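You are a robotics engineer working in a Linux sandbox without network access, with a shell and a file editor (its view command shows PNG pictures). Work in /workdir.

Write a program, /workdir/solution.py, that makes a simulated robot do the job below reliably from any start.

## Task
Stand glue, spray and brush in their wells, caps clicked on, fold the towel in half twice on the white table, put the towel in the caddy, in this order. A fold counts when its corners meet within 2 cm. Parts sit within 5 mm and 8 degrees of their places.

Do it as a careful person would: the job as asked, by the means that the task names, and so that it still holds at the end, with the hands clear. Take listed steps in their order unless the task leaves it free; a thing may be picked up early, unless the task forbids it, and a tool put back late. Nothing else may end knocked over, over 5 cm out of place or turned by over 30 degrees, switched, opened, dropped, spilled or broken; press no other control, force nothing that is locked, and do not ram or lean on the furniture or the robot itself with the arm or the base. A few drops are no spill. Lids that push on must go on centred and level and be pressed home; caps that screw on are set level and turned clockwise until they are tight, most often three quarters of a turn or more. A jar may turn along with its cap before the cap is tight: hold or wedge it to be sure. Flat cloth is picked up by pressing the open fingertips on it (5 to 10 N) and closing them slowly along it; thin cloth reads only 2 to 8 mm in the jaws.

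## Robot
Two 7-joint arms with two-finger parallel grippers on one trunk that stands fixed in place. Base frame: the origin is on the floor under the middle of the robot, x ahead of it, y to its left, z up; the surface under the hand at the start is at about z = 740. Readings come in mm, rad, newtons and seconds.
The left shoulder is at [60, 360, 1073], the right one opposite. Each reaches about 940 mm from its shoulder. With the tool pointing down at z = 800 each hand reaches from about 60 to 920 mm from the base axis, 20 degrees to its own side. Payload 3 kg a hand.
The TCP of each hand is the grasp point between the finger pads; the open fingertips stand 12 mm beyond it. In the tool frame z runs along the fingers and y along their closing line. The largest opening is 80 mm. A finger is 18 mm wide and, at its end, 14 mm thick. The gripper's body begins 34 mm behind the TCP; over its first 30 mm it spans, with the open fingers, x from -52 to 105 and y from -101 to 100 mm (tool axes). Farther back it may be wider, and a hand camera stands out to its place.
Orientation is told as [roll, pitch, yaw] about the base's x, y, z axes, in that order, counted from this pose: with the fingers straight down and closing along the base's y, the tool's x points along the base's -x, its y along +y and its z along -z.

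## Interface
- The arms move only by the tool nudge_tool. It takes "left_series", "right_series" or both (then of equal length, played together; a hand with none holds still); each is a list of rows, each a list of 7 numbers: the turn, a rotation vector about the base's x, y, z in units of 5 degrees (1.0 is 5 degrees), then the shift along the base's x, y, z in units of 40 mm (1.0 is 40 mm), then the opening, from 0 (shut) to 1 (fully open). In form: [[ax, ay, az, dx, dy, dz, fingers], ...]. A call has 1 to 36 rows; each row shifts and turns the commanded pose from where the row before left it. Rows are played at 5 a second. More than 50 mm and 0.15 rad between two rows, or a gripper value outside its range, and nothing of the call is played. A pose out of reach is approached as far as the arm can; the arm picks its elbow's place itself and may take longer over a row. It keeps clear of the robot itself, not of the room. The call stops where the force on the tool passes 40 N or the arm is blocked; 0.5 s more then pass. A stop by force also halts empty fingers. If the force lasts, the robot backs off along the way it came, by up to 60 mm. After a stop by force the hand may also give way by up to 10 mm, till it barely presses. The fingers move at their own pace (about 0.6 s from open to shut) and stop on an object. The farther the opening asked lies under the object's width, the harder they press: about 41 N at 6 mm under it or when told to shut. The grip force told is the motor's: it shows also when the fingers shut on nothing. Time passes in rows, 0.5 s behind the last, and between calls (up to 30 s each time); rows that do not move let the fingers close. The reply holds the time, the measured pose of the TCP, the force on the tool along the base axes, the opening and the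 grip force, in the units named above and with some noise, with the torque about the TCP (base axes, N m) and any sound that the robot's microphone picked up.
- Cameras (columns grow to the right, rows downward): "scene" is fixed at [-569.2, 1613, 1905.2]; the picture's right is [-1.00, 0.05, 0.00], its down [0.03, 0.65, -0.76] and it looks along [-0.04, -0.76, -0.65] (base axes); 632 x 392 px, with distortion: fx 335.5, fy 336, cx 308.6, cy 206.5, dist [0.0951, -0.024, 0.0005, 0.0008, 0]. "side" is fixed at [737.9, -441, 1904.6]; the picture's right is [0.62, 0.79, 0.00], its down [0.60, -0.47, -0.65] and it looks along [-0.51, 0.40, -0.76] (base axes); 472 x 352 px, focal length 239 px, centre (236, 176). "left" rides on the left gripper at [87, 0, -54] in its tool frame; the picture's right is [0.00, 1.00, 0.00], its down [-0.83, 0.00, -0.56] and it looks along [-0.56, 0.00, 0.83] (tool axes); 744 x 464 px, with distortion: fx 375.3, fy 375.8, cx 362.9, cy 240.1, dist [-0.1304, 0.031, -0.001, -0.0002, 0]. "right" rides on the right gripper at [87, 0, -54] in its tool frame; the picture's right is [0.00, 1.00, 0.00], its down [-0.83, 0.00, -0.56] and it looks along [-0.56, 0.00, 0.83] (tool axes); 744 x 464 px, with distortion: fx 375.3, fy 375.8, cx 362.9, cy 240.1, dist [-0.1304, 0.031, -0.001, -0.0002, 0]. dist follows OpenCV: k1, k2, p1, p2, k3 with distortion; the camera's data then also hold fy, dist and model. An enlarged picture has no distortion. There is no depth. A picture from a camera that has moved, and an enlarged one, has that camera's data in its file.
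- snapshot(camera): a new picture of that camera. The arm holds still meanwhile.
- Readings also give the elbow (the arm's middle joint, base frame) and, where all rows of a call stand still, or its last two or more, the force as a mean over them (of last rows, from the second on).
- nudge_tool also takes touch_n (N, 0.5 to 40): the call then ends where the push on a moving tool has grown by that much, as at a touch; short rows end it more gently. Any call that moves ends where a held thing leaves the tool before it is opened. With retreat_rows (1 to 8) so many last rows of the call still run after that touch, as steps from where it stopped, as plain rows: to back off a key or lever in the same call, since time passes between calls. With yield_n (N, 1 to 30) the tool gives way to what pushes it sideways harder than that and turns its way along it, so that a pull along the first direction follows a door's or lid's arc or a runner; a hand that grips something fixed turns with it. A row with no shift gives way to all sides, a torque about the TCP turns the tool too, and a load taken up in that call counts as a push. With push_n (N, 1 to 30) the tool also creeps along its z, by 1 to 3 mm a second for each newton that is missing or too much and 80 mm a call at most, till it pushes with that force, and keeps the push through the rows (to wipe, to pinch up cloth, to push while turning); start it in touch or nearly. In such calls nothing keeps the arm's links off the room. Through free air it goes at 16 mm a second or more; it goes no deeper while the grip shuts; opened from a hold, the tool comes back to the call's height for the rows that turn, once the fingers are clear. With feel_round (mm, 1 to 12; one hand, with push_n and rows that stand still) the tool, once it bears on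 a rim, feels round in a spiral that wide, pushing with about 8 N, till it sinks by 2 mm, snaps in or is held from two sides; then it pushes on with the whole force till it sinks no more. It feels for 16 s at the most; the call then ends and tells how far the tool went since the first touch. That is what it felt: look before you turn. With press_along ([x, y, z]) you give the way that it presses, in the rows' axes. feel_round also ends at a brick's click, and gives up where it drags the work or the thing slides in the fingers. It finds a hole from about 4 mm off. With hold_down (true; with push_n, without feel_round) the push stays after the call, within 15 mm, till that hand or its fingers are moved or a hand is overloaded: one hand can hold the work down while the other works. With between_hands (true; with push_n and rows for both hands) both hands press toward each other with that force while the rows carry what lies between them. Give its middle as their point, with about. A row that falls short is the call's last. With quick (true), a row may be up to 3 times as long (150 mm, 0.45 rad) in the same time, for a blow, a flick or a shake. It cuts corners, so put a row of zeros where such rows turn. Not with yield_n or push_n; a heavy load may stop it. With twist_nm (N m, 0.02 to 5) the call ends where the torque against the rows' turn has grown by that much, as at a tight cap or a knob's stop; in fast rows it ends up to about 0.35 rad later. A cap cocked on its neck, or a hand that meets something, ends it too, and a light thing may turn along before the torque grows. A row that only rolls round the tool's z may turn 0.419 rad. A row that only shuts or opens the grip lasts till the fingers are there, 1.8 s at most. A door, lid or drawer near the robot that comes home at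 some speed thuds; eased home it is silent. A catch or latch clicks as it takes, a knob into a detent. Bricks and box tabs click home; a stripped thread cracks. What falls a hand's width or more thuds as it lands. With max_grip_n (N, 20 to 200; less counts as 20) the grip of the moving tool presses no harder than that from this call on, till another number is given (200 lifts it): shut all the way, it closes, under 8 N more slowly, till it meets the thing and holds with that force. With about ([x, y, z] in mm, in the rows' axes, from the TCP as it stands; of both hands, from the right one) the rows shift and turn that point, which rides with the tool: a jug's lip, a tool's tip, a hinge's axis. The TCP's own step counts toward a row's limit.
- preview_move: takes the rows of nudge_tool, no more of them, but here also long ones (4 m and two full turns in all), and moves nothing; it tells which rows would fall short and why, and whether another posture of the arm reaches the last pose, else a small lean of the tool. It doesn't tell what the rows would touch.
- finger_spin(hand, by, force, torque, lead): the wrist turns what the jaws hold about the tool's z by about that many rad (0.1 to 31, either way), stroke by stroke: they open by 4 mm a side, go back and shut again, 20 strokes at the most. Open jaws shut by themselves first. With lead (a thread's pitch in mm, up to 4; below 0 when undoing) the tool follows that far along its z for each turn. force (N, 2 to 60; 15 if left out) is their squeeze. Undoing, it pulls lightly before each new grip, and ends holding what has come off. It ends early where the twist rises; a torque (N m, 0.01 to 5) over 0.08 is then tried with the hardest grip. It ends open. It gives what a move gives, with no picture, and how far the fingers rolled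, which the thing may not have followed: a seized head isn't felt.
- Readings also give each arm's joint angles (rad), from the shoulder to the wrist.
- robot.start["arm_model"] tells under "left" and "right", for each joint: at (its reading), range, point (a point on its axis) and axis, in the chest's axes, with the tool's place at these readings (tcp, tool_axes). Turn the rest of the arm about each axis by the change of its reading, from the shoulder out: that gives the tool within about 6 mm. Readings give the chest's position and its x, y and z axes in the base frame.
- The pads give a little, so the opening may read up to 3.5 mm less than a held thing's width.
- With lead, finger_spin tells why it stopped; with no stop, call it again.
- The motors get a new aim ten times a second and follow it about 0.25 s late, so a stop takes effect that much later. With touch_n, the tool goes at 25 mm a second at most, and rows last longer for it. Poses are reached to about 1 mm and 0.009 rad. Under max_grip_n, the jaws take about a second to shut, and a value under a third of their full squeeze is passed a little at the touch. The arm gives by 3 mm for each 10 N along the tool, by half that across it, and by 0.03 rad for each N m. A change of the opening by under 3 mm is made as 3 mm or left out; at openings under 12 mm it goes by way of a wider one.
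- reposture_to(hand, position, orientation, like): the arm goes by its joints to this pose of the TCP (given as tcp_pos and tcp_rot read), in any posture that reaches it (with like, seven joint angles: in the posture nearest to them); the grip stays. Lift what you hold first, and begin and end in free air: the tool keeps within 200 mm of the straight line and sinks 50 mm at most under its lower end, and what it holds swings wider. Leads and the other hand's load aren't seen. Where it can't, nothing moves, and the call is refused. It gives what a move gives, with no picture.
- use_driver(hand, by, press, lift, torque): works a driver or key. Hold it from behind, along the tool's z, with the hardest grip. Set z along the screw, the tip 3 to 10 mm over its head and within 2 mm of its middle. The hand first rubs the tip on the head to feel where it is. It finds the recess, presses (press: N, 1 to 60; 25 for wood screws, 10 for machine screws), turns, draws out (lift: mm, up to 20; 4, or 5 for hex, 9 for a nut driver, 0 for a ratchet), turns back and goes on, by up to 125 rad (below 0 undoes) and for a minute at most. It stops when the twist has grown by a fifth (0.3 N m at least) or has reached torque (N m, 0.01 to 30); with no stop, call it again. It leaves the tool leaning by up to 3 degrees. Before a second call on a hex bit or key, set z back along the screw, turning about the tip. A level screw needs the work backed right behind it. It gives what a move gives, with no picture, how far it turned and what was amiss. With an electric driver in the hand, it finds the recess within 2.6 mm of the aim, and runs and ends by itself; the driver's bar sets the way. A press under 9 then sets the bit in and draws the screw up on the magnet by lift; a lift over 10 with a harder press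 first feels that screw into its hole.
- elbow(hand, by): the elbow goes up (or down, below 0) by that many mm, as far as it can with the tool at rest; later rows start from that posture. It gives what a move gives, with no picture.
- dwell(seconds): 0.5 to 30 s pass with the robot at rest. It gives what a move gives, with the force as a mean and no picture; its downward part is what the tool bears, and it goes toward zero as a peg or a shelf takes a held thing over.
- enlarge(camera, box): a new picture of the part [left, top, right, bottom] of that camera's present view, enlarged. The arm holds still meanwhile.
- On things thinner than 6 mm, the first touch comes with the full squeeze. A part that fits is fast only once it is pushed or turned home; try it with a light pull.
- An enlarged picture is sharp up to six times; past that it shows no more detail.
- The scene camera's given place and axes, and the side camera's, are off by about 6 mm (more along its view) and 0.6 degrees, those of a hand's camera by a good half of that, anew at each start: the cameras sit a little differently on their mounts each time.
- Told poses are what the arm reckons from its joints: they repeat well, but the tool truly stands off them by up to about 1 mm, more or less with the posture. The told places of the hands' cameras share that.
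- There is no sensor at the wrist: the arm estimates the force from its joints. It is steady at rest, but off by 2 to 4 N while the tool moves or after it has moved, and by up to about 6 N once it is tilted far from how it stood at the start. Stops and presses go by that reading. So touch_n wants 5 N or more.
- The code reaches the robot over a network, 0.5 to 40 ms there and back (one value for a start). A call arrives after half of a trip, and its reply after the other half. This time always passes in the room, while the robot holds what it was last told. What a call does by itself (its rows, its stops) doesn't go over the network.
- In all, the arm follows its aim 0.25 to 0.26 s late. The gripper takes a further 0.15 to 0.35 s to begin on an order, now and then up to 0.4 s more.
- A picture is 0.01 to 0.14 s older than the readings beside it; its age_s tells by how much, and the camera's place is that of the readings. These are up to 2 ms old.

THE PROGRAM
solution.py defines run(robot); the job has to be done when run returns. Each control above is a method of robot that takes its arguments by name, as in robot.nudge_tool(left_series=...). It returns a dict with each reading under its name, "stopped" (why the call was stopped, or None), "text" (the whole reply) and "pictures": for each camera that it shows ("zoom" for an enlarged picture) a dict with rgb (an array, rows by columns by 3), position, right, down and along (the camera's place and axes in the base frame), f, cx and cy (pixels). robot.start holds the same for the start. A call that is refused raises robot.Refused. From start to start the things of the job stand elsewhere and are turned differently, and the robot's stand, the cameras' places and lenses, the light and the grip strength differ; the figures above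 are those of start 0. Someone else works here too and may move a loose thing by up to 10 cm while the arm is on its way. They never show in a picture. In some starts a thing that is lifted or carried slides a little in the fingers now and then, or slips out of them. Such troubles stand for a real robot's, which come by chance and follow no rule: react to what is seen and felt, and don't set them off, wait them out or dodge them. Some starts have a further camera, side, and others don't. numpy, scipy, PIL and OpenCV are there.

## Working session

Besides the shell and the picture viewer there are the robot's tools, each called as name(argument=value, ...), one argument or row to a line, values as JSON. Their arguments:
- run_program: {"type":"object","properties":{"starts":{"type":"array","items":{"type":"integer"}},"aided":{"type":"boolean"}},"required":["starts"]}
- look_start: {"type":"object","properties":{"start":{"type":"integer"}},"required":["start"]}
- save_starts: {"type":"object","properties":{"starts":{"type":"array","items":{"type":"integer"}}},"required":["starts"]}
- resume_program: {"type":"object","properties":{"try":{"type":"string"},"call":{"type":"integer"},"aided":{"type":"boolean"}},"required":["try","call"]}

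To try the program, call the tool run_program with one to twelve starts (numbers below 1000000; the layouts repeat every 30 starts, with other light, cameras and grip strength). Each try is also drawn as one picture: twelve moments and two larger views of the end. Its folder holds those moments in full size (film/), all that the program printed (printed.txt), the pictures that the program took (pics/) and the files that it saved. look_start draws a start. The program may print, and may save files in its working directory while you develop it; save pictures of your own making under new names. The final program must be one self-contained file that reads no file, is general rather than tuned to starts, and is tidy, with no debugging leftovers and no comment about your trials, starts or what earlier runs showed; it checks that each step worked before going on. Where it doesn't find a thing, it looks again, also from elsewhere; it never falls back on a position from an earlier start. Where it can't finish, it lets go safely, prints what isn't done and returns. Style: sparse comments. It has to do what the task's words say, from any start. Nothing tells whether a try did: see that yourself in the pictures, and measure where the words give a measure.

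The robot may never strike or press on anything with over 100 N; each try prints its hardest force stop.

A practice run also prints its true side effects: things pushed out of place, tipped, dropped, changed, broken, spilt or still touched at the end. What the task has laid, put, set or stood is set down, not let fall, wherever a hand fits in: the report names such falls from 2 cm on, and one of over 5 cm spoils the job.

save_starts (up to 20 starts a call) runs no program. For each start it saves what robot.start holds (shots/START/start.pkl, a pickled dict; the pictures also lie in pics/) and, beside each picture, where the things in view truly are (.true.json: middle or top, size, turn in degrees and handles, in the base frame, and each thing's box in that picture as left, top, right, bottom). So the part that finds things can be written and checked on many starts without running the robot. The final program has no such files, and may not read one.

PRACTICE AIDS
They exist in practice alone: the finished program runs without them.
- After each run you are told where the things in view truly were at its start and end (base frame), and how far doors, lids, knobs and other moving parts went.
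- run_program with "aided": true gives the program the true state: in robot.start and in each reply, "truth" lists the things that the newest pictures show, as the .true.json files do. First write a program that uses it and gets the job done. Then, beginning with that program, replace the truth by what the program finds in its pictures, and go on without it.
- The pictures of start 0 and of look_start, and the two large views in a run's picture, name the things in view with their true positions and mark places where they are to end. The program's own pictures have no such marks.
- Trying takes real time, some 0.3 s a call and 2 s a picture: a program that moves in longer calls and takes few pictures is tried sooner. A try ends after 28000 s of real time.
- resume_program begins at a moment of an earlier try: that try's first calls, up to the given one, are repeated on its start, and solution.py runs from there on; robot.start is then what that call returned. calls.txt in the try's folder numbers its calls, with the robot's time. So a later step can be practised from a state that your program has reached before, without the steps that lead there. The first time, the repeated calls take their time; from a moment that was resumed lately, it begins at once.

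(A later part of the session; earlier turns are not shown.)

```bash
cd /workdir; cat src/f_towel.py
```

```text
# ---------------------------------------------------------------- the towel's outline

WIDTH = 315.0
PRESS = 751.0


class Tip:
    """A point of the outline that juts out, with the two straight stretches that leave it."""

    def __init__(self, border, k):
        self.p, self.arms, self.runs, middles, wobble = border[k], [], [], [], []
        for way in (1, -1):
            side = border[(k + way * np.arange(6, 345)) % len(border)]
            middle = side[:30].mean(0)
            arm = np.linalg.svd(side[:30] - middle)[2][0]
            arm *= np.sign(arm @ (middle - self.p))
            wobble.append(np.std((side[:30] - middle) @ np.cross(arm, UP)))
            bends = [abs((side[:n] - side[0]) @ np.cross(unit(side[n] - side[0]), UP)).max() > 2.5 + n / 60
                     for n in range(20, len(side), 4)]
            self.runs.append(side[16 + 4 * (bends + [True]).index(True)] - self.p)
            self.arms.append(arm)
            middles.append(middle)
        self.angle = (heading(self.arms[1]) - heading(self.arms[0])) % 360
        along = np.linalg.lstsq(np.c_[self.arms[0], -self.arms[1]], middles[1] - middles[0], rcond=None)[0]
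        self.blunt = np.linalg.norm(border - middles[0] - along[0] * self.arms[0], axis=1).min()
        self.wobble = max(wobble)
        self.chance = (0.1 + 0.85 * math.exp(-((self.angle - 90) / 15) ** 2) * math.exp(-(self.wobble / 2.5) ** 2))

    def normal(self, k):
        return np.cross(self.arms[k], UP) * (1 - 2 * k)

    def holds(self):
        """Places to nip it, each with the way out over the edge and its worth."""
        out = -unit(self.arms[0] + self.arms[1])
        along = 18 / math.tan(math.radians(min(self.angle, 100) / 2))
        beside = [(self.p + along * self.arms[k], self.normal(k), 1.0) for k in (0, 1)]
        return beside + [(self.p - 4 * out, out, 0.85)]


class Sheet:
    """The towel's outline on the table, counter-clockwise in steps of a millimetre."""

    def __init__(self, chart, blob, whole):
        self.whole, self.area = whole, blob.sum() * chart.cell ** 2 / WIDTH ** 2
        self.middle = at(chart.place(np.argwhere(blob).mean(0)[::-1])[0], 0)
        line = ndimage.gaussian_filter1d(np.pad(chart.place(outline(blob)), ((0, 0), (0, 1))), 1.5, axis=0, mode="wrap")
        way = np.r_[0, np.cumsum(np.linalg.norm(np.diff(line, axis=0), axis=1))]
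        self.border = np.column_stack([np.interp(np.arange(way[-1]), way, column) for column in line.T])
        ahead, behind = (np.roll(self.border, k, 0) - self.border for k in (-22, 22))
        bend = np.degrees(np.arctan2(behind[:, 1], behind[:, 0]) - np.arctan2(ahead[:, 1], ahead[:, 0])) % 360
        sharpest = (bend == ndimage.minimum_filter1d(bend, 41, mode="wrap")) & (bend < 145)
        self.tips = [Tip(self.border, k) for k in np.flatnonzero(sharpest)]
        self.box = np.pad(cv2.boxPoints(cv2.minAreaRect(self.border[:, :2].astype(np.float32))), ((0, 0), (0, 1))).astype(float)
        self.sides = sorted(norm(self.box[k] - self.box[1]) for k in (0, 2))
        self.corners = np.array([self.border[np.argmax(self.border @ (b - self.box.mean(0)))] for b in self.box])

    def squared(self, corner):
        """Where the straight parts of the two sides that lead to a corner would meet."""
        k = np.linalg.norm(self.border - corner, axis=1).argmin()
        lines = [cv2.fitLine(self.border[(k + way * np.arange(22, 110)) % len(self.border), :2].astype(np.float32),
                             cv2.DIST_L1, 0, 0.01, 0.01)[:, 0] for way in (1, -1)]
        along = np.linalg.lstsq(np.c_[lines[0][:2], -lines[1][:2]], lines[1][2:] - lines[0][2:], rcond=None)[0]
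        return at(lines[0][2:] + along[0] * lines[0][:2], 0)

    def ends(self, way):
        """The far and the near corners along a way, each by the hand on whose side it lies."""
        corners = sorted(map(self.squared, self.corners), key=lambda p: -p @ way)
        return [dict(zip(HANDS, sorted(pair, key=lambda p: p @ np.cross(way, UP)))) for pair in (corners[:2], corners[2:])]

    def axis(self, wish):
        """The direction of a side that comes nearest to the wished one."""
        return max((unit(a - b) for a, b in zip(self.box, np.roll(self.box, 1, 0))), key=lambda way: way @ wish)

    def lengthwise(self):
        way = unit(max((self.box[k] - self.box[1] for k in (0, 2)), key=norm))
        return way if way[1] > 0 else -way

    def blunt(self):
        return np.linalg.norm(self.box - self.corners, axis=1).max()

    def open(self):
        return self.area > 0.93 and self.sides[0] > WIDTH - 9 and self.blunt() < X.get('blunt', 14)


def find_sheet(view, far, z=TABLE + 2):
    chart = Chart(view.eye[:2] - 400, (min(view.eye[0] + 400, far), view.eye[1] + 400), 1.0)
    level = chart.points(z)
    orange = view.sample(255 * (view.tones["orange"] & view.open).astype(np.uint8), level) > 127
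    found = blobs(cv2.morphologyEx(orange.astype(np.uint8), cv2.MORPH_CLOSE, np.ones((3, 3))), 6000)
    if not found:
        return None
    unseen = ndimage.binary_dilation(view.sample(view.open.astype(np.uint8), level) == 0, iterations=4)
    return Sheet(chart, ndimage.binary_fill_holes(found[0]), not (unseen & found[0]).any())


# ---------------------------------------------------------------- handling the towel

def nip_axes(out, side, tilt=0.0, dip=3.0):
    """Fingers closing across an edge that faces `out`, the outer one lower, the camera to the left (1) or right (-1)."""
    return turn(np.cross(UP, out), dip) @ tool(heading(out) - 90 * side, tilt)


def gap(poses, opening=44):
    """The least distance between the two hands."""
    left, right = (p + hand_points(opening) @ axes.T for p, axes in poses.values())
    return cKDTree(left).query(right, distance_upper_bound=60)[0].min()


def abreast(middle, across, span, tilts, turns=(0, 0)):
    """Both hands with their cameras outward; `across` is the heading from the right one to the left one."""
    return {h: (middle + SIDE[h] * toward(across) * span / 2, tool(across - 180 * (h == "left") + turns[k], tilts[k]))
            for k, h in enumerate(HANDS)}


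def raised(poses, z, apart=0.0):
    middle = np.mean([p for p, _ in poses.values()], 0)
    return {h: (at(p + apart * unit(p - middle), z), axes) for h, (p, axes) in poses.items()}


class Folder:
    def __init__(self, bench):
        self.bench, self.rig = bench, bench.rig
        self.place = vec(bench.near + 220, -230, 0)
        self.start = max(bench.near + 20, 372)
        self.side = next((y for y in range(70, -150, -5) if self.side_fits(y)), -150)
        self.laid = False

    # ------------------------------------------------------------ room and reach

    def fits(self, h, p, axes, opening=44):
        if not (within_reach(h, p, axes) and within_reach(h, at(p, 860), axes)):
            return False
        skin = hand_points(opening)
        points = p + skin @ axes.T
        fingers = skin[:, 2] > -12
        return (self.bench.caddy.level(points[fingers], 8).max() == TABLE and points[fingers, 0].min() > self.bench.near + 2
                and self.bench.headroom(points[~fingers], self.bench.things(), 10) > 5)

    def side_fits(self, y):
        """Whether the towel's left side, and the left hand on it, stay clear of the caddy."""
        side = np.linspace((self.start - 20, y, PRESS), (self.start + WIDTH + 40, y, PRESS), 14)
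        return self.bench.caddy.level(side, 22).max() == TABLE and all(
            self.bench.room((p + (0, 10, 12), tool(-90)), 44, self.bench.things(), 15) > 5 for p in side)

    def leaning(self, middle, across, span):
        """The least outward lean that keeps the wrists apart and the hands within reach."""
        least = np.clip((250 - span) / 8, 0, 17)
        options = [(-min(least + extra, 20), -least) for extra in (0, 6, 12, 18)]
        return next((tilts for tilts in options if within_reach("left", *abreast(middle, across, span, tilts)["left"])), options[-1])

    def grips(self, h, holds, yaw, least):
        """Poses for nipping at one of the holds, each with its worth, the best first."""
        found = []
        for (p, out, worth), side in itertools.product(holds, (-1, 1)):
            change = abs(wrap(heading(out) - 90 * side - yaw))
            if change < 100:
                for tilt in (-least, -least - 9, -20):
                    pose = (at(p - 12 * out, PRESS - 0.1 * tilt), nip_axes(out, side, max(tilt, -20), 1))
                    if self.fits(h, *pose):
                        found.append((worth * (1 - (change / 200) ** 2), pose))
                        break
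        return sorted(found, key=lambda grip: -grip[0])

    # ------------------------------------------------------------ looking and gripping

    def stand_by(self, h):
        p = vec(430, 280, 1000) if h == "left" else vec(450, -480, 980)
        if norm(self.rig.aim[h][0] - p) > 5:
            self.rig.travel(h, p, tool(-90 * SIDE[h]), FULL, height=930)

    def look(self, height=500):
        self.part()
        self.stand_by("left")
        around = itertools.cycle([(0, 0, 0), (0, -200, 0), (0, 200, 0)])
        for attempt in range(5):
            p = np.clip(self.place, (400, -450, 0), (620, 50, 0))
            view = self.bench.overlook("right", p, min(height + 60 * attempt, 600), 90 - 45 * (attempt % 3))
            sheet = find_sheet(view, self.bench.far)
            self.place = sheet.middle if sheet else vec(self.bench.near + 220, -230, 0) + next(around)
            if sheet and sheet.whole:
                draw_sheet(self.rig, view, sheet)
                return sheet
        raise Failed("the towel was not found")

    def approach(self, poses):
        return self.rig.glide(raised(poses, 890, 25)) + [raised(poses, 815)]

    def go(self, legs, **options):
        stop = self.rig.play(legs, **options)
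        if stop:
            raise Failed(f"the hands were stopped: {stop}")

    def press(self, poses, jaw, force=8):
        """Sets the open fingertips on the cloth with about 8 N."""
        rig = self.rig
        self.go(self.approach(poses) + [{h: (p + 14 * UP, None, jaw) for h, (p, _) in poses.items()} | {"speed": 100}])
        lag = {h: np.clip(rig.aim[h][0] - rig.pos(h), -2, 2) for h in poses}
        free = {h: rig.force(h)[2] for h in poses}
        rig.play([{h: (p + lag[h] + 3.5 * UP,) for h, (p, _) in poses.items()}], speed=30)
        push = {h: rig.force(h)[2] - free[h] for h in poses}
        rig.play([{h: (rig.aim[h][0] + (0.3 * (push[h] - force) if push[h] > 4.5 else -1.1 - 0.3 * force) * UP,) for h in poses}], speed=25)
        X['before'] = {h: round(rig.force(h)[2] - free[h], 1) for h in poses}

    def nip(self, poses, jaw=40, force=8):
        """Pinches the cloth up; returns whether every hand holds it."""
        rig = self.rig
        self.press(poses, jaw, force)
        rig.play([{h: (None, None, 0) for h in poses}], max_grip_n=40)
        rig.play([{h: (rig.aim[h][0] + 3 * UP, None, 0) for h in poses}, {**{h: () for h in poses}, "rows": 2}], max_grip_n=200)
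        niplog(rig, poses, X['before'])
        return self.holding(poses)

    def holding(self, hands):
        return all(self.rig.width(h) > 0.8 for h in hands)

    def let_go(self, hands, jaw=30, away=(0, 0, 0)):
        rig = self.rig
        rig.play([{h: (None, None, jaw) for h in hands}])
        rig.play([{h: (rig.aim[h][0] + away,) for h in hands},
                  {h: (at(rig.aim[h][0] + away, max(rig.aim[h][0][2], 795)),) for h in hands}], speed=100)

    def part(self):
        """Takes the hands up and apart."""
        rig = self.rig
        if max(rig.aim[h][0][2] for h in HANDS) < 880:
            rig.play([{h: (p + (0, -40 * (h == "right"), 0), axes) for h, (p, axes) in raised(rig.aim, 890, 15).items()}])

    # ------------------------------------------------------------ spreading

    def drape(self, poses, length, end):
        """Draws the hanging cloth over the table toward the robot, then away from it, and leaves it there."""
        top = TABLE + length + 25
        x = max(end - length - 110, 280)
        self.rig.play([poses(590, top + 5), poses(590, top + 5) | {"rows": 4}, poses(530, top - 35), poses(450, top - 80),
                       poses(375, top - 150), poses(x + 40, top - 40), poses(x, top + 5)], speed=200)
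        cz(self.rig, 'back')
        path = [(x + 40, top - 30), (x + 130, top - 50), (end - 55, 798), (end - 25, 778), (end, 768)]
        self.rig.play([poses(*point) for point in path], speed=220)
        self.let_go(poses(0, 0), away=(20, 0, 0))
        cz(self.rig, 'released')
        self.iron(lambda ahead, z: poses(end + 23 + ahead, z))
        cz(self.rig, 'ironed')

    def iron(self, poses):
        """The front fingertip skims the cloth, turns over what is folded back from a crease, and presses it flat."""
        def tip(ahead, z, speed):
            return {h: (p + 5 * (axes[2, 2] + 1) ** 0.5 * UP, axes, 44) for h, (p, axes) in poses(ahead - 36, z).items()} | {"speed": speed}

        self.rig.play([tip(-35, 795, 150), tip(-35, 762, 100), tip(-30, 756.5, 30), tip(-8, 756.5, 40), tip(5, 758, 40),
                       tip(15, 753, 25), tip(15, 753, 25), tip(15, 815, 120)])

    def by_tip(self, sheet):
        """Hangs the towel from one tip, which leaves a true corner trailing."""
        for tip in sorted(sheet.tips, key=lambda tip: -tip.chance - norm(tip.p - sheet.middle) / 200):
            for _, (p, axes) in self.grips("right", tip.holds(), 50, 0)[:1]:
                mark('one', [p])
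                if self.nip({"right": (p, axes)}):
                    end, y = min(self.start + 440, self.bench.far - 85), self.side - WIDTH / 2
                    self.rig.move("right", at(p, 900))
                    self.rig.play([{"right": pose} for pose in sweep("right", self.rig.aim["right"], (vec(420, y, 1080), tool(90)))])
                    self.drape(lambda x, z: {"right": (vec(x, y, z), tool(90))}, 380, end)
                    self.place = vec(end - 210, y, 0)
                    return
                return self.let_go(["right"])
        raise Failed("no part of the towel can be gripped")

    def pairs(self, sheet):
        """Pairs of holds with how much nearer to flat the towel is likely to get by them."""
        chance = {tip: tip.chance * (1 if not self.laid or tip.p[0] < sheet.middle[0] else 0.7) for tip in sheet.tips}
        for a, b in itertools.combinations(sheet.tips, 2):
            span = norm(a.p - b.p)
            joined = any(norm(one.p + run - other.p) < 25 for one, other in ((a, b), (b, a)) for run in one.runs)
            both = chance[a] * chance[b]
            worth = (0.25 * max(chance[a], chance[b]) + 0.05) * min(span / WIDTH, 1)
            worth += both * (0.15 if span > WIDTH + 15 else 1.0 if joined and span > WIDTH - 25 else 0.5)
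            yield worth, a.holds(), b.holds()
        for tip, k in itertools.product(sheet.tips, (0, 1)):
            length, along = norm(tip.runs[k]), unit(tip.runs[k])
            if 150 < length < WIDTH + 10:
                out = np.cross(along, UP) * (1 - 2 * k)
                yield 0.75 * chance[tip] * length / WIDTH, tip.holds(), [(tip.p + (length - 15) * along, out, 1.0)]

    def best_pair(self, sheet):
        rig, found = self.rig, []
        for worth, *holds in sorted(self.pairs(sheet), key=lambda pair: -pair[0]):
            holds.sort(key=lambda options: options[0][0] @ vec(0.3, -1, 0))
            line = holds[0][0][0] - holds[1][0][0]
            if norm(line) > 125 and 25 < heading(line) < 178:
                least = np.clip((250 - norm(line)) / 8, 0, 17)
                grips = [self.grips(h, options, heading(line) - 180 * (h == "left"), least) for h, options in zip(HANDS, holds)]
                both = [(worth * a * b, {"left": left, "right": right}) for (a, left), (b, right) in itertools.product(*grips)]
                found += sorted((pair for pair in both if gap(pair[1]) > 18), key=lambda pair: -pair[0])[:3]
        for worth, poses in sorted(found, key=lambda pair: -pair[0])[:20]:
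            if rig.can(self.approach(poses) + [poses] + self.hoist(poses)):
                log('  pair', round(worth, 2))
                return poses
        return None

    def hoist(self, poses):
        """Legs that lift both hands from their holds to side by side over the free part of the table."""
        left, right = (p for p, _ in poses.values())
        across, span = heading(left - right), norm(left - right)
        own = [angles(h, *poses[h]) for h in HANDS]
        middle = vec(430, self.side - max(span, WIDTH) / 2, 1060)
        first = np.r_[(left + right)[:2] / 2, 830, across, span, own[0][1], own[1][1],
                      wrap(own[0][0] - across + 180), wrap(own[1][0] - across)]
        last = np.r_[middle, 90, span, self.leaning(middle, 90, span), 0, 0]
        return [abreast(q[:3], q[3], q[4], q[5:7], q[7:]) for q in np.linspace(first, last, 4)]

    def by_pair(self, poses):
        """Lifts the towel by two holds, draws it taut between them and lays it down again."""
        rig = self.rig
        mark('two', [p for p, _ in poses.values()])
        if not self.nip(poses):
            return self.let_go(HANDS)
        rig.play(self.hoist(poses), spin=0.12)
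        middle, span = (rig.aim["left"][0] + rig.aim["right"][0]) / 2, norm(rig.aim["left"][0] - rig.aim["right"][0])
        last = np.r_[middle, 90, span, self.leaning(middle, 90, span)]
        stop = rig.play([abreast(last[:3], 90, 1.45 * WIDTH, last[5:7])], touch_n=7)
        if min(rig.width(h) for h in HANDS) < 0.8:
            log('NOTE lost')
        taut = norm(rig.pos("left") - rig.pos("right"))
        log('TAUT', round(span), round(taut), stop, rig.force('left'), rig.force('right'), rig.width('left'), rig.width('right'))
        span = min(taut - 8, self.side - self.bench.right - 125)
        y = min(self.side - 15 - span / 2, max(self.side - WIDTH / 2 - 20, self.bench.right + 125 + span / 2))
        length = math.hypot(300, max(0, 290 - taut)) if taut < 340 else 260
        end = self.start + min(length - 10, 320)
        tilts = self.leaning(vec(end, y, 762), 90, span)
        rig.play([abreast(last[:3], 90, span, last[5:7])], speed=60)
        self.drape(lambda x, z: abreast(vec(x, y, z), 90, span, tilts), length, end)
        self.place, self.laid = vec(end - 135, y, 0), True

    def spread(self):
        for _ in range(8):
            sheet = self.look()
            if sheet.open():
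                return sheet
            poses = self.best_pair(sheet)
            self.by_pair(poses) if poses else self.by_tip(sheet)
        raise Failed("the towel could not be spread out")
```

```bash
cd /workdir; cat src/g_fold.py src/h_carry.py src/d_bench.py
```

```text
    # ------------------------------------------------------------ folding

    def midline(self, sheet, way, insets):
        """Middle, heading and length of the line across `way` that halves the towel, less an inset at each end."""
        far, near = sheet.ends(way)
        left, right = ((far[h] + near[h]) / 2 for h in HANDS)
        left, right = left + insets[0] * unit(right - left), right + insets[1] * unit(left - right)
        return (left + right) / 2, heading(left - right) % 360, norm(left - right)

    def lay(self, span, tilts, y, rolls=(25, 45)):
        """Legs that let the hanging halves down beyond the table's edge and draw them over it, which straightens their hems."""
        edge = self.bench.near
        end = max(edge + 240, 550)
        path = [(edge + 140, 930, 0.5), (edge - 10, 930, 1), (edge - 10, 825, 1), (edge + 110, 815, 1), (edge + 150, 810, 0.9),
                (end - 62, 795, 0.45), (end - 22, 772, 0.2), (end, 762, 0)]
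        return [{h: (p, turn((0, 1, 0), part * roll) @ axes)
                 for roll, (h, (p, axes)) in zip(rolls, abreast(vec(x, y, z), 90, span, tilts).items())} for x, z, part in path]

    def lane_fits(self, legs):
        """Whether the left hand, and the cloth's side beside it, pass the caddy."""
        poses = [leg["left"] for leg in legs]
        between = [pose for a, b in zip(poses, poses[1:]) for pose in sweep("left", a, b, 3)]
        side = np.linspace(at(poses[1][0], PRESS), at(poses[-1][0], PRESS), 14) + (20, 18, 0)
        return (self.bench.caddy.level(side, 18).max() == TABLE
                and all(self.bench.room(pose, 30, self.bench.things(), 12) > 5 for pose in between))

    def lane(self, *lay):
        return next((y for y in np.arange(70 - lay[0] / 2, -400, -10) if self.lane_fits(self.lay(*lay[:2], y, *lay[2:]))), -400)

    def fold(self, middle, across, span, lean):
        """Lifts the towel by its midline, turns it parallel to the table's edge and lays it down; tells if both hands kept it."""
        rig = self.rig
        top, over = at(middle, 930), vec(480, self.lane(span, lean), 930)
        self.go([abreast(top, across, span, lean) | {"speed": 110}]
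                + [abreast(top + f * (over - top), across + f * (90 - across), span, lean)
                   for f in np.linspace(0, 1, 2 + int(abs(across - 90) / 16))[1:]], speed=130, spin=0.11)
        log('HANG', [rig.width(h) for h in HANDS]); rel(rig, 'hang')  #D
        kept = self.holding(HANDS)
        options = [(tilts, rolls) for rolls in ((25, 45), (45, 45), (5, 50)) for tilts in (lean, (lean[0] / 2, 1.2 * lean[1]), (-20, lean[1]))]
        lays = (self.lay(span, tilts, self.lane(span, tilts, rolls), rolls) for tilts, rolls in options)
        legs = next((legs for legs in lays if rig.can(legs, 40)), None) or self.lay(span, lean, over[1])
        log('  lane', round(legs[0]['left'][0][1] - span / 2), [angles(h, *legs[1][h]).round().tolist() for h in HANDS])  #D
        stop = rig.play(legs, speed=130, spin=0.11) if kept else True
        if stop:
            rig.play(legs[4:], speed=130, spin=0.11)
        log('LAID', stop); rel(rig, 'laid')  #D
        kept = self.holding(HANDS)
        self.place = (rig.aim["left"][0] + rig.aim["right"][0]) / 2 - (70, 0, 0)
        self.let_go(HANDS, 30, (10, 0, 0))
        return kept

    def hover(self, poses, jaw):
        """Stops just over the poses; returns for each hand where to aim and the force that it reads in free air."""
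        rig = self.rig
        self.go(self.approach(poses) + [{h: (p + 14 * UP, None, jaw) for h, (p, _) in poses.items()} | {"speed": 100}])
        return {h: (p + np.clip(rig.aim[h][0] - rig.pos(h), -2, 2), rig.force(h)[2]) for h, (p, _) in poses.items()}

    def bear(self, h, p, free, force):
        """Sets the fingertips on the cloth with a force."""
        rig = self.rig
        if p is not None:
            rig.move(h, p + UP, speed=30)
        for _ in range(3):
            surplus = rig.force(h)[2] - free - force
            if abs(surplus) < 2:
                break
            rig.shift(h, 0.36 * surplus * UP, speed=25)

    def first_fold(self, sheet):
        middle, across, span = self.midline(sheet, sheet.axis(vec(1, 0, 0)), (16, 16))
        poses = abreast(at(middle, PRESS), across, span, (0, 0))
        mark('fold1', [p for p, _ in poses.values()]); c = tc(self.rig)  #D
        if not self.nip(poses, 44):
            return self.let_go(HANDS)
        kept = self.fold(middle, across, span, (0, 0))
        pairlog(self.rig, c, across)  #D
        return kept

    def second_fold(self, sheet):
        rig = self.rig
        middle, across, span = self.midline(sheet, sheet.lengthwise(), (X['il'], 12))
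        poses = abreast(at(middle, PRESS + 3), across, span, X['lean'])
        mark('fold2', [p for p, _ in poses.values()]); c = tc(self.rig)  #D
        marks = self.hover(poses, 44)
        self.bear("right", *marks["right"], 11)
        rig.grip("right", 0, max_grip_n=20)
        rig.shift("right", X['lift'] * UP, speed=40)
        self.bear("left", *marks["left"], X['F2'])
        for attempt in range(4):
            rig.grip("left", 0, max_grip_n=20)
            take(rig, c, 'bite')  #D
            down = {h: (rig.aim[h][0],) for h in HANDS}
            if attempt >= X['pre']:
                rig.play([abreast(at(middle, 775), across, span, X['lean'])], speed=60)
                take(rig, c, 'up'); zj(rig, 'up')  #D
                if 3.2 < rig.width("left") < 8 or attempt == 3:
                    break
                rig.play([down], speed=40)
            rig.grip("left", 44)
            self.bear("left", None, marks["left"][1], X['F2'])
        kept = self.fold(middle, across, span, X['lean'])
        rel(rig, 'PACKET')  #D
        return kept


# ---------------------------------------------------------------- bringing the folded towel into the tray

NIP = 89.0
# Ways in from the caddy's -x side: x, y of the packet's middle and the heading of its closed corner, in the caddy's axes.
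ENTRIES = {
    "corner": [(-208, -218, 45), (0, -12, 45)],
    "side": [(-250, -15, 0), (5, -15, 0), (0, -3, -45)],
    "front": [(0, -250, 90), (0, -120, 85), (0, -14, 45)],
    "curve": [(-215, 45, -60), (-170, 1, -30), (-110, -15, 0), (5, -15, 0), (0, -3, -45)],
}


def steps(track):
    """A track of (x, y, heading) in steps of at most 25 mm and 8 degrees."""
    parts = [np.linspace(a, b, 2 + int(max(norm((b - a)[:2]) / 25, abs(b[2] - a[2]) / 8)))[1:] for a, b in zip(track, track[1:])]
    return np.vstack([track[:1], *parts])


def square(state, half=81.0):
    return np.array([at(state, TABLE) + half * 2 ** 0.5 * toward(state[2] + a) for a in range(0, 360, 90)])


def eased(h, p, yaw):
    """A pose that leans toward or away from the shoulder just as far as the reach asks."""
    across = np.cross(at(p - shoulder(h), 0), UP)
    poses = ((p, turn(across, lean) @ tool(yaw)) for lean in sorted(range(-24, 31, 2), key=abs))
    return next((pose for pose in poses if 240 < stretch(h, *pose) < 660), (p, tool(yaw)))


class Carrier:
    """Moves the twice-folded towel without hanging it up, which would part its corners."""

    def __init__(self, folder):
        self.folder, self.bench, self.rig = folder, folder.bench, folder.rig
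        self.state = vec(*folder.place[:2], -45)

    def clear_for(self, h):
        self.folder.part()
        if h == "left":
            self.folder.stand_by("right")
        else:
            self.folder.stand_by("left")

    def look(self):
        """Finds the packet anew, keeping track of its closed corner."""
        for height in (330, 430, 560):
            p = at(self.state, TABLE + height)
            h = "left" if p[1] > -20 else "right"
            self.clear_for(h)
            yaws = heading(p - shoulder(h)) - SIDE[h] * vec(0, 45, 90, 135)
            yaw = min(yaws, key=lambda yaw: abs(stretch(h, p - tool(yaw, 25) @ LENS, tool(yaw, 25)) - 480))
            view = self.bench.overlook(h, p, height, yaw)
            sheet = find_sheet(view, self.bench.far + 60, min(self.bench.caddy.level(p), FLOOR) + 5)
            if sheet:
                middle = sheet.box.mean(0)
                self.state = vec(*middle[:2], self.state[2] + wrap(heading(sheet.box[0] - sheet.box[1]) + 45 - self.state[2], 90))
                if sheet.whole:
                    draw_sheet(self.rig, view, sheet); log('STATE', self.state.round(), 'local', self.bench.caddy.local(middle)[:2].round(), round(wrap(self.state[2] - self.bench.caddy.pose[2]))); rel(self.rig, 'look')  #D
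                    return sheet
        raise Failed("the folded towel was not found")

    def free(self, h, pose, opening):
        skin = hand_points(opening)
        body = pose[0] + skin[skin[:, 2] < -12] @ pose[1].T
        return (within_reach(h, *pose) and stretch(h, *pose) < 672 and self.bench.headroom(body, self.bench.things(), 3) > 2)

    def prefix(self, h, poses, opening):
        """How many of the poses the hand can go through."""
        yaws = [angles(h, *pose)[0] for pose in poses]
        return next((k for k, pose in enumerate(poses)
                     if abs(yaws[k] - yaws[max(k - 1, 0)]) > 90 or not self.free(h, pose, opening)), len(poses))

    # ------------------------------------------------------------ sliding under two fingertips

    def way_to(self, goal):
        """A track on the table that keeps the packet off the caddy."""
        caddy, start = self.bench.caddy, self.state
        goal = vec(*goal[:2], start[2] + wrap(goal[2] - start[2]))
        track = np.linspace(start, goal, 12)
        for state in track[1:-1]:
            away = unit(at(state, 0) - caddy.place((0, 30, 0)))[:2]
            while caddy.level(np.vstack([np.linspace(a, b, 6) for a, b in zip(square(state), np.roll(square(state), 1, 0))]), 14).max() > TABLE:
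                state[:2] += 4 * away
        return steps(track)

    def slide(self, track):
        """Slides the packet as far along the track as one hold allows."""
        rig, z = self.rig, min(self.bench.caddy.level(at(track[0], 0)), FLOOR) + 18
        options = []
        for h, yaw, tilt in itertools.product(HANDS, range(0, 360, 30), (0, 15, 28)):
            poses = [(at(state, z - 0.02 * tilt), tool(yaw + state[2] - track[0, 2], tilt)) for state in track]
            count = self.prefix(h, poses, FULL)
            if count > 1:
                strain = max(abs(stretch(h, *pose) - 470) / 200 + abs(angles(h, *pose)[0] - easy_yaw(h, pose[0])) / 150 for pose in poses[:count])
                options.append((3 * count / len(track) + 2 * (count == len(track)) - tilt / 30 - strain / 3, h, poses[:count]))
        for _, h, poses in sorted(options, key=lambda option: -option[0])[:12]:
            self.clear_for(h)
            if rig.can(self.folder.approach({h: poses[0]}) + [{h: pose} for pose in poses[::2] + poses[-1:]]):
                log('SLIDE', h, len(poses), len(track), angles(h, *poses[0]).round(), angles(h, *poses[-1]).round())  #D
                mark = self.folder.hover({h: poses[0]}, FULL)[h]
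                self.folder.bear(h, *mark, 8)
                offset = rig.aim[h][0] - poses[0][0]
                rig.play([{h: (p + offset, axes)} for p, axes in poses[1:]], speed=130)
                rig.move(h, at(rig.aim[h][0], 890), speed=150)
                self.state = track[len(poses) - 1].copy()
                return
        raise Failed("the folded towel is out of reach")

    # ------------------------------------------------------------ drawing it over the rim

    def draw_poses(self, track, side, tilt):
        """The left hand on the packet's closed corner: nipping, along the track, and setting down."""
        def hold(state, z):
            return at(state, z) + NIP * toward(state[2]), state[2] - 90 * side

        p, yaw = hold(track[0], PRESS + 5)
        return [(p, tool(yaw, tilt)), *(eased("left", *hold(state, 800)) for state in track[1:]), eased("left", *hold(track[-1], FLOOR + 18))]

    def entries(self):
        """The ways into the tray that the hand can follow, the best first."""
        bench, caddy, found = self.bench, self.bench.caddy, []
        for (name, way), mirror in itertools.product(ENTRIES.items(), (1, -1)):
            track = steps(np.array([(*caddy.place((mirror * x, y, 0))[:2], caddy.pose[2] + 90 + mirror * (a - 90)) for x, y, a in way]))
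            approach = self.way_to(track[0])
            corners = np.vstack([square(state)[:, 0] for state in np.vstack([approach, track])])
            beyond = np.maximum([bench.near - corners.min(), 3 * (corners.max() - bench.far - 15), track[0, 1] - caddy.pose[1] - 40], 0).sum()
            length = np.linalg.norm(np.diff(approach[:, :2], axis=0), axis=1).sum()
            for tilt, side in itertools.product((0, 12, 24), (1, -1)):
                poses = self.draw_poses(track, side, tilt)
                if self.prefix("left", poses, 52) == len(poses):
                    found.append((length + 8 * beyond + 10 * tilt + X['cost'][name], name, track, side, tilt))
                    break
        log('ENTRIES', [(round(f[0]), f[1], *f[3:]) for f in sorted(found, key=lambda entry: entry[0])[:4]])  #D
        return [entry[2:] for entry in sorted(found, key=lambda entry: entry[0])]

    def draw_in(self, track, side, tilt):
        rig, h = self.rig, "left"
        start = self.state + (0, 0, track[0, 2] - self.state[2] - wrap(track[0, 2] - self.state[2]))
        track = track + np.clip(np.linspace(1, -1, len(track)), 0, 1)[:, None] * (start - track[0])
        poses = self.draw_poses(track, side, tilt)
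        self.clear_for(h)
        self.folder.bear(h, *self.folder.hover({h: poses[0]}, 52)[h], 11)
        rig.grip(h, 0, max_grip_n=40)
        rel(rig, 'nipped')  #D
        rig.move(h, at(poses[0][0], 795) + 8 * toward(start[2]), speed=80, max_grip_n=200)
        if X.get('film'):  #D
            for k in range(1, len(poses) - 1, 4): rig.play([{h: pose} for pose in poses[k:min(k + 4, len(poses) - 1)]], speed=125); rel(rig, 'drag%d' % k); zoomat(rig, rig.pos(h) - (0, 0, 40) - 80 * toward(track[k, 2]), 'drag')  #D
        else:  #D
            rig.play([{h: pose} for pose in poses[1:-1]], speed=125)
        rel(rig, 'dragged')  #D
        end = poses[-1][0] + 5 * toward(track[-1, 2])
        rig.move(h, end + 10 * UP, poses[-1][1], speed=50)
        self.folder.bear(h, end, rig.force(h)[2], 7)
        rig.grip(h, 48)
        rig.move(h, at(end, 890), speed=120)
        self.state = track[-1].copy()

    def run(self):
        self.look()
        track, side, tilt = self.entries()[0]
        for _ in range(5):
            if norm((self.state - track[0])[:2]) < 15 and abs(wrap(self.state[2] - track[0, 2])) < 12:
                break
            self.slide(self.way_to(track[0]))
            self.look()
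        log('STAGED at call', _N[0])  #D
        self.draw_in(track, side, tilt)
        self.look()


# ---------------------------------------------------------------- the table and what is on it

ORDER = ("glue", "spray", "brush", "glue cap", "spray cap")
DEPTH = 580.0  # of the strip of table that is used


@functools.cache
def hand_points(opening):
    """Points on the skin of the fingers, gripper, camera and wrist, in the tool's axes."""
    near = opening / 2
    boxes = [(-32, 32, -101, 101, -105, -34), (-53, -30, -19, 19, -82, -43), (30, 105, -22, 22, -80, -40),
             (-50, 50, -50, 50, -260, -105)]
    for s in (-1, 1):
        boxes += [(-9, 9, s * near, s * (near + 14), -10, TIP), (-11, 11, s * near, s * (near + 27), -34, -10)]
    points = []
    for box in boxes:
        lines = [np.linspace(a, b, 2 + int(abs(b - a) / 14)) for a, b in zip(box[::2], box[1::2])]
        grid = np.stack(np.meshgrid(*lines, indexing="ij"), -1)
        skin = np.ones(grid.shape[:3], bool)
        skin[1:-1, 1:-1, 1:-1] = False
        points.append(grid[skin])
    return np.vstack(points)


def table_limits(view):
    """The table's near edge and where other things begin on its far and right sides, or None."""
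    light = cv2.GaussianBlur(np.log(view.image.mean(2) + 0.05), (0, 0), 1.2)
    smooth = cv2.erode(((np.hypot(*np.gradient(light)) < 0.025) & view.tones["white"] & view.open).astype(np.uint8), None)
    chart = Chart(view.eye[:2] - (350, 600), view.eye[:2] + (550, 300), 4.0)
    level = chart.points(TABLE)
    found = blobs(cv2.morphologyEx(view.sample(smooth, level), cv2.MORPH_OPEN, np.ones((3, 3))), 10000)
    if not found:
        return None
    bare = found[0]
    ahead = np.where(bare, chart.x, np.nan)[:, (abs(chart.y[0] - view.eye[1]) < 80) & bare.any(0)]
    near, far = np.median(np.nanmin(ahead, 0)) - 5, np.median(np.nanmax(ahead, 0)) + 5
    towel = ndimage.binary_dilation(view.sample(view.tones["orange"].astype(np.uint8), level), iterations=8)
    unseen = ndimage.binary_dilation(view.sample(view.open.astype(np.uint8), level) == 0, iterations=4)
    taken = ndimage.binary_opening(~bare & ~towel & ~unseen, iterations=3) & (abs(chart.x - near - 220) < 180)
    right = chart.y[taken & (chart.y < view.eye[1] - 120)].max(initial=chart.y.min())
    return (near, min(far, near + DEPTH), right) if far - near > 450 else None


class Bench:
    """What is known of the table, the caddy and its things."""

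    def __init__(self, rig):
        self.rig, self.caddy = rig, None
        self.near = self.far = self.right = None
        self.done, self.loose = set(), {}

    def standing(self):
        return {name: stowed(name, self.caddy, name + " cap" in self.done) for name in WELLS if name in self.done}

    def things(self, but=None):
        return [thing for name, thing in (self.standing() | self.loose).items() if name != but]

    def headroom(self, points, things, margin=3.0):
        """How far the points stay above whatever is under them."""
        under = np.maximum.reduce([self.caddy.level(points, margin), 825 * (points[:, 1] < self.right + margin),
                                   np.minimum(TABLE + 1.4 * (points[:, 0] + margin - self.far), 1015)])
        low = points[:, 2] < 900
        if things and low.any():
            discs = np.vstack([thing.discs() for thing in things])
            over = np.linalg.norm(points[low, None, :2] - discs[:, :2], axis=2) < discs[:, 3] + margin + 5
            under[low] = np.maximum(under[low], (over * discs[:, 2]).max(1))
        return float((points[:, 2] - under).min())

    def room(self, pose, opening, things, margin=3.0):
        return self.headroom(pose[0] + hand_points(opening) @ pose[1].T, things, margin)

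    def overlook(self, h, p, height, yaw):
        """A picture from straight above a place."""
        axes = tool(yaw, 25)
        self.rig.travel(h, at(p, TABLE + height) - axes @ LENS, axes, FULL, height=880)
        return self.rig.look(h)

    def measure_table(self):
        for x, y in ((490, -230), (450, -300), (560, -150)):
            limits = table_limits(self.overlook("right", (x, y), 580, 0))
            if limits:
                self.near, self.far, self.right = limits
                return
        raise Failed("the table was not found")

    def vantages(self, h, target, wishes):
        """Pictures of a place, for each wish (yaw, tilt, distance) from as near that yaw as the arm allows."""
        rig, views, used = self.rig, [], []
        for yaw, tilt, distance in wishes:
            for change in (0, -30, 30, -60, 60, -90, -120, 90):
                axes = tool(SIDE[h] * (yaw + change), tilt)
                p = target - distance * axes @ vec(-0.45, 0, 0.89) - axes @ LENS
                fresh = all(abs(yaw + change - a) > 50 or tilt != b for a, b in used)
                if fresh and 300 < norm((p - shoulder(h))[:2]) < 760 and rig.reaches(h, rig.route(h, rig.aim[h], (p, axes), 910)):
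                    rig.travel(h, p, axes, FULL)
                    views.append(rig.look(h))
                    used.append((yaw + change, tilt))
                    break
        return views

    def seek_caddy(self, h):
        places = [self.caddy.place((0, 30, 0))] if self.caddy else []
        for p in places + [(470, 180), (540, 380), (500, -50), (620, 200), (400, 450), (500, -300)]:
            for view in self.vantages(h, at(p, TABLE), [(0, 28, 500)]):
                caddy = find_caddy(view, self.caddy if self.done else None)
                if caddy:
                    self.caddy = caddy
                    return
        raise Failed("the caddy was not found")

    def measure_caddy(self, h, distance=330, yaw=0):
        """Fixes the caddy's pose from two close pictures, and returns them."""
        for attempt in range(4):
            if attempt or not self.caddy:
                self.seek_caddy(h)
            wishes = [(yaw - 25 * attempt - more, 0, distance + 15 * attempt) for more in (0, 75)]
            views = self.vantages(h, self.caddy.place((0, 40, BLOCK)), wishes)
            poses = [fit.pose for view in views if (fit := self.caddy.refined(view))]
            if len(poses) >= (1 if attempt else 2) and norm(poses[0][:2] - poses[-1][:2]) < 5:
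                self.caddy = Caddy(np.mean(poses, 0))
                return views
        raise Failed("the caddy could not be measured")
```

```bash
cd /workdir; cat dev/dbg.py dev/tw2.py dev/hf.py dev/e48.py dev/e53.py dev/t3.py dev/rl.sh dev/sl.sh
```

```text
import time as _time, pickle as _pickle
def log(*a):
    with open('log.txt', 'a') as f: print(*a, file=f)
_call = Rig.call
_N = [0]
LAST = {}
def _dbg_call(self, name, **args):
    t = _time.time()
    L = _call(self, name, **args)
    _N[0] += 1
    if L.get('truth'):
        LAST.update({t_['name'] + ('T' if 'top' in t_ else ''): t_ for t_ in L['truth']})
    s = '#%d %s w%.1f' % (_N[0], name, _time.time() - t)
    if 'time' in L:
        s += ' t%.1f' % L['time']
        for h in HANDS:
            if h + '_series' in args or args.get('hand') == h or name == 'dwell':
                s += ' | %s %s r%s F%s w%.1f g%.0f' % (h[0].upper(), L[h + '_tcp_pos'], np.round(np.degrees(L[h + '_tcp_rot'])).astype(int).tolist(), L[h + '_wrist_force'], L[h + '_gripper_width'], L[h + '_grip_force'])
        known = ('stops so far', 'time', 'left_', 'right_', 'chest', 'left joints allow', 'right joints allow')
        extra = [l for l in L['text'].split('\n') if not l.startswith(known)]
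        if 'out of reach' in L['text']: s += ' elbows %s %s joints %s %s' % (L['left_elbow'], L['right_elbow'], L['left_joint angles'], L['right_joint angles'])
        if extra: s += ' !! ' + ' / '.join(extra)
    elif name == 'preview_move':
        s += ' ' + L['text']
    else:
        s += ' ' + str(args)
    log(s)
    return L
Rig.call = _dbg_call
def corners(rig, cam='scene', fresh=True):
    if fresh: rig.call('snapshot', camera=cam)
    t = LAST.get('towel')
    if t is None: return None
    log('   own', [[int(v) for v in c] for c in t['own_corners']], 'open', t.get('lies_open'), 'top', t.get('top_z'), {k: v for k, v in t.items() if k not in ('own_corners', 'lies_open', 'top_z', 'name', 'corners', 'centre')})
    return np.array(t['own_corners'])
TN = {'glue': 'glue stick', 'spray': 'bed spray', 'brush': 'nozzle brush'}
def tr(g, name, fresh=True):
    if 'truth' not in g.robot.start: return
    if fresh: g.call('snapshot', camera='side' if 'side' in g.robot.start['pictures'] else 'scene')
    t = LAST.get(TN.get(name, name)); c = LAST.get('caddyT')
    if t and c: log('   TRUE', name, t['centre'], 'tilt', t.get('tilt'), 'yaw', t.get('yaw'), '| caddy', c['top'], c['yaw'])
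def show(v, things, caddy, tag):
    k = 2; im = cv2.resize(v.rgb, None, fx=k, fy=k, interpolation=cv2.INTER_CUBIC)
    for t in things:
        if t is None: continue
        pts, _ = t.contour(v)
        for p in v.project(t.place(pts)): cv2.circle(im, (int((p[0] + .5) * k), int((p[1] + .5) * k)), 1, (255, 255, 0), -1)
    if caddy:
        for p in v.project(caddy.points(v)): cv2.circle(im, (int((p[0] + .5) * k), int((p[1] + .5) * k)), 1, (0, 255, 0), -1)
    cv2.imwrite('dbg_%03d_%s.jpg' % (_N[0], tag), im[..., ::-1])
def cmp(g, thing, well=False):
    if 'truth' not in g.robot.start: return
    g.call('snapshot', camera='scene'); t = LAST.get(TN.get(thing.name, thing.name))
    if t: log('   ERR', thing.name, (thing.place((0, 0, (thing.height + thing.parts[0][1][:, 2].min()) / 2)) - t['centre']).round(1), 'lean', round(thing.lean(), 1), 'true', t.get('tilt'), t.get('up', ''))
SH = {'k': 0}
def draw_sheet(rig, view, sheet):
    ch = Chart(sheet.middle[:2] - 250, sheet.middle[:2] + 250, 1.0)
    im = view.sample(view.rgb, ch.points(742)).copy()
    def ix(p): i = ch.index(p); return int(i[1]), int(i[0])
    for t in sheet.tips:
        p = t.p; cv2.circle(im, ix(p), 3, (0, 255, 0), 2); cv2.putText(im, '%d' % (100 * t.chance), (ix(p)[0] - 35, ix(p)[1] + 15), 0, 0.6, (0, 120, 0), 2)
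        for r in t.runs:
            if norm(r) > 120: cv2.line(im, ix(p), ix(p + r), (0, 255, 255), 1)
    c = corners(rig, fresh=False)
    for k, q in enumerate(c if c is not None else ()):
        cv2.circle(im, ix(q), 4, (0, 0, 255), 2); cv2.putText(im, '%d:%d' % (k, q[2] - 740), (ix(q)[0] + 5, ix(q)[1]), 0, 0.6, (0, 0, 255), 2)
    cv2.putText(im, '%.2f %dx%d' % (sheet.area, *sheet.sides), (270, 490), 0, 0.8, (255, 255, 0), 2)
    SH.update(im=im, ix=ix, k=SH['k'] + 1); mark('', [])
    log('SHEET', SH['k'], 'area %.2f' % (sheet.area), np.round(sheet.sides), sheet.middle[:2].round(), np.linalg.norm(sheet.box - sheet.corners, axis=1).round())
def mark(note, pts):
    for p in pts: cv2.circle(SH['im'], SH['ix'](p), 8, (255, 0, 255), 2)
    cv2.putText(SH['im'], note, (10, 490), 0, 0.8, (255, 255, 0), 2)
    cv2.imwrite('top_%02d.jpg' % SH['k'], SH['im'][..., ::-1])
    if note: log('ACT', note)
def true_bench(g):
    b = Bench(g)
    for t in g.robot.start['truth']: LAST[t['name'] + ('T' if 'top' in t else '')] = t
    if 'caddyT' not in LAST or 'white tableT' not in LAST: g.call('snapshot', camera='scene')
    c = LAST['caddyT']; b.caddy = Caddy((*c['top'][:2], c['yaw']))
    for n in ('glue', 'spray'):
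        t = LAST.get(TN[n])
        if t: b.loose[n] = Thing(n, at(t['centre'], 744))
    b.done = {'glue', 'spray', 'brush', 'glue cap', 'spray cap'}; b.loose = {k + '_': v for k, v in b.loose.items()}
    return b
X = {}
def niplog(rig, poses, before): log('NIP', {h[0]: float(v) for h, v in before.items()}, [(rig.width(h), rig.read[h + '_grip_force']) for h in poses])
def resumed(robot):
    g = Rig(robot); g.read = g.call('dwell', seconds=0.5); g.call('snapshot', camera='scene'); robot.start['truth'] = []
    for h in HANDS: g.sync(h); g.jaw[h] = g.width(h) if g.width(h) > 12 else 0
    b = true_bench(g); t = LAST['white tableT']['top']; b.near, b.far, b.right = t[0] - 398, t[0] + 180, t[1] - 338
    return g, b
def tc(g):
    g.call('snapshot', camera='scene'); return np.array(LAST['towel']['own_corners'])
X = {'z': 760}
I = lambda v: np.round(v).astype(int).tolist()
def foldlog(rig, note, c0, layers):
    if c0 is None: return
    if note in X.get('pics', ()):
        for h in HANDS:
            v = rig.look(h); cv2.imwrite('pic_%03d_%s.png' % (_N[0], note), v.rgb[60:, 100:640, ::-1])
    c = tc(rig); o = np.argsort(-c0[:, 0]); far = sorted(o[:2], key=lambda k: -c0[k, 1]); near = sorted(o[2:], key=lambda k: -c0[k, 1])
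    if layers == 1:
        X['top'], X['bot'] = far, near
        log('FOLD1', note, 'far-tcp', [I(c[k] - rig.pos(h)) for k, h in zip(far, HANDS)], 'near', [I(c[k]) for k in near], 'gap', [I(c[a] - c[b]) for a, b in zip(far, near)], 'w', [rig.width(h) for h in HANDS])
    else:
        far = sorted(o[:2], key=lambda k: -c0[k, 2]); near = sorted(o[2:], key=lambda k: c0[k, 2])
        log('FOLD2', note, 'inner,outer-tcp', [I(c[k] - rig.pos('right')) for k in far], 'bottom', I(c[near[0]]), 'rel', [I(c[k] - c[near[0]]) for k in (near[1], *far)], 'w', [rig.width(h) for h in HANDS], spread(c) if note == 'up' else '')
def spread(c):
    d = c[:, None] - c; return 'spread %.0f / %.0f' % (np.linalg.norm(d[..., :2], axis=2).max(), np.linalg.norm(d, axis=2).max())
def gaplog(rig, note):
    c = tc(rig)
    if c is not None and 'top' in X: log('GAP', note, [I(c[a] - c[b]) for a, b in zip(X['top'], X['bot'])])
def tc(g):
    if 'truth' not in g.robot.start: return None
    g.call('snapshot', camera='scene'); return np.array(LAST['towel']['own_corners'])
X['fold'] = {1: dict(along=18, inset=12, dz=0, dip=1, jaw=40, tilts=[(0, 0), (-10, 0), (-20, 0)], shear=0, short=27, z=766, speed=150, slow=80, open=16, fwd=26, up=0, spread=8, pat=754),
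             2: dict(along=18, inset=10, dz=1, dip=4, jaw=42, tilts=[(-15, -15), (-10, -20), (-20, -10), (-5, -20)], shear=0, short=30, z=772, speed=150, slow=80, open=20, fwd=30, up=0, spread=8, pat=760)}

def drape_release(f):
    g = f.rig; g.play([{h: (None, None, 30) for h in HANDS}])
    g.play([{h: (g.aim[h][0] + (20, 0, 0),) for h in HANDS}, {h: (at(g.aim[h][0] + (25, 0, 0), 830),) for h in HANDS}], speed=90)
X['z'] = 768; X['release'] = drape_release
def begin(robot):
    g = Rig(robot); b = true_bench(g)
    g.travel('left', vec(430, 280, 1000), tool(-90), FULL, height=930); g.look('left')
    b.measure_table(); return g, b, Folder(b), np.random.default_rng(int(abs(robot.start['left_tcp_pos'][0]) * 10))
def cl(g, note):
    c = tc(g)
    if c is None: return
    log('C', note, [I(q) for q in c], spread(c), 'L', I(g.pos('left')), 'R', I(g.pos('right')), [g.width(h) for h in HANDS]); return c
def pics(g, note, hands=HANDS):
    for h in hands:
        v = g.look(h); cv2.imwrite('pic_%03d_%s_%s.png' % (_N[0], note, h), v.rgb[..., ::-1])
def zoomat(g, p, note, cam='scene', r=45):
    v = View(g.call('snapshot', camera=cam)['pictures'][cam]); u = v.project(p)
    z = g.call('enlarge', camera=cam, box=[int(u[0] - r), int(u[1] - .62 * r), int(u[0] + r), int(u[1] + .62 * r)])['pictures']['zoom']['rgb']; cv2.imwrite('pic_%03d_%s_zoom.png' % (_N[0], note), z[..., ::-1])
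def variant(options):
    k = int(open('/workdir/dev/counter').read()); open('/workdir/dev/counter', 'w').write(str(k + 1)); log('VAR', k, options[k % len(options)]); return options[k % len(options)]
def rel(g, note):
    c = tc(g); m = np.median(c, axis=0); log('REL', note, spread(c), [I(q - at(m, 740)) for q in c], [g.width(h) for h in HANDS])
def rel(g, note):
    c = tc(g)
    if c is None: return
    m = np.median(c, axis=0); log('REL', note, spread(c), [I(q - at(m, 740)) for q in c], [g.width(h) for h in HANDS])
def pairlog(g, c0, across):
    if c0 is None: return
    c = tc(g); a = toward(across); w = toward(across - 90); o = sorted(range(4), key=lambda k: -c0[k] @ a)
    log('STRIP top-bottom', [I(c[max(p, key=lambda k: c[k][2])] - c[min(p, key=lambda k: c[k][2])]) for p in (o[:2], o[2:])])
X.update(jaw1=44, open=30, away=10, lay2=(720, -1),
         path1=[(40, 895, 0), (100, 860, 0), (180, 800, 0), (210, 770, 0), (230, 760, 0)],
         path2=[(0, 887, 45), (60, 862, 45), (110, 832, 45), (150, 812, 45), (190, 778, 25), (210, 764, 10)])
X['lay2'] = (680, -1)
def cz(g, note):
    c = tc(g)
    if c is not None: log('C', note, [I(q - (0, 0, 740)) for q in c], 'R', I(g.pos('right')))
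    return c
def pairlog(g, c0, across):
    if c0 is None: return
    c = tc(g); o = np.argsort(-c0 @ toward(across)); w = toward(across - 90)
    log('STRIP top-bottom', [I(c[min(p, key=lambda k: c0[k] @ w)] - c[max(p, key=lambda k: c0[k] @ w)]) for p in (o[:2], o[2:])])
def run(robot):
    try: main(robot)
    except Exception:
        import traceback; log('CRASH', traceback.format_exc()[-400:].replace('\n', ' | '))
def take(g, c0, note):
    if c0 is None: return
    c = tc(g); m = c0[:, 1].mean(); o = sorted(range(4), key=lambda k: (c0[k, 1] > m, -c0[k, 2]))
    log('TAKE', note, [I([c[k, 0] - c0[k, 0], (c[k, 1] - c0[k, 1]) * np.sign(m - c0[k, 1]), c[k, 2] - 740]) for k in o], [g.width(h) for h in HANDS], [round(g.force(h)[2]) for h in HANDS])
def zj(g, note, h='left'):
    z = g.call('enlarge', camera=h, box=[303, 290, 423, 440])['pictures']['zoom']['rgb']; cv2.imwrite('pic_%03d_%s.png' % (_N[0], note), np.clip(255 * (z[..., ::-1] / 200.) ** 0.6, 0, 255).astype(np.uint8))
X.update(F2=15, il=21)
X.update(F2=12, il=38, lift=18, pre=0, lean=(-19, -19), cost=dict(corner=0, side=100, front=100, curve=200))
def main(robot):
    g = Rig(robot); b = Bench(g)
    g.travel('left', vec(430, 280, 1000), tool(-90), FULL, height=930); g.look('left')
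    b.measure_table(); Stower(b).run(); log('STOWED at call', _N[0], g.read['time'])
    f = Folder(b); s = f.spread(); log('FLAT at call', _N[0])
    if not f.first_fold(s): return
    s = f.look(420); log('STRIP at call', _N[0])
def main(robot):
    g, b = resumed(robot); f = Folder(b); c0 = tc(g); f.place = c0.mean(0); X['film'] = 1
    b.loose = {}; b.done = set(ORDER)
    s = f.look(420)
    if s.area > .8:
        if not f.first_fold(s): return
        s = f.look(420); log('STRIP at call', _N[0])
    if not f.second_fold(s): return
    log('PACKET at call', _N[0])
    Carrier(f).run()
exec(open('/workdir/dev/lib.py').read())
exec(open('/workdir/src/e_stow.py').read()); exec(open('/workdir/src/f_towel.py').read()+open('/workdir/src/g_fold.py').read()); exec(open('/workdir/src/h_carry.py').read())
X=dict(cost=dict(corner=0, side=100, front=100, curve=200))
for s in range(30):
    t0=time.time(); b=true_layout(s); f=Folder(b); y=f.lane(110,(-19,-19)); f.place=vec(max(b.near+240,550)-70,y,0)
    print(s,'lane',round(f.lane(283,(0,0))),round(y),end=' '); c=Carrier(f); e=c.entries()
    if time.time()-t0>3: print('   slow',round(time.time()-t0,1))
#!/bin/bash
cd /workdir; for r in "$@"; do for d in runs/${r}_*; do echo "== $d"; grep -v "^#" $d/log.txt | grep -v "   own\|SHEET\|ACT\|PUSH" | cut -c1-${W:-170}; done; done
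#!/bin/bash
cd /workdir; for d in runs/${1}_start${2:-*}; do echo "== $d"; python3 - $d/log.txt <<'PY' | sed 's/array//; s/the commanded.*//' | cut -c1-${W:-150}
import sys,re
pend=[]
for l in open(sys.argv[1]):
    l=l.rstrip()
    if l.startswith('#'): continue
    if re.match(r'  (found|hollow|agree)',l): pend.append(l.strip()); continue
    if l.startswith('==='): name=l[4:].strip(); continue
    if re.search('plan|draw out|pressed|TROUBLE',l) and pend:
        mine=[p for p in pend if re.match(r'\w+ %s (?!cap)'%name,p)]
        print('  '+name+': '+' | '.join(re.sub(r'\w+ %s '%name,lambda m:m[0][0]+' ',p) for p in mine[-5:]).replace('  ',' ').replace('array','')); pend=[]
    if re.search('TROUBLE|NOTE|plan|TRUE|CRASH|STOWED',l): print(l.split('| caddy')[0])
PY
done
```

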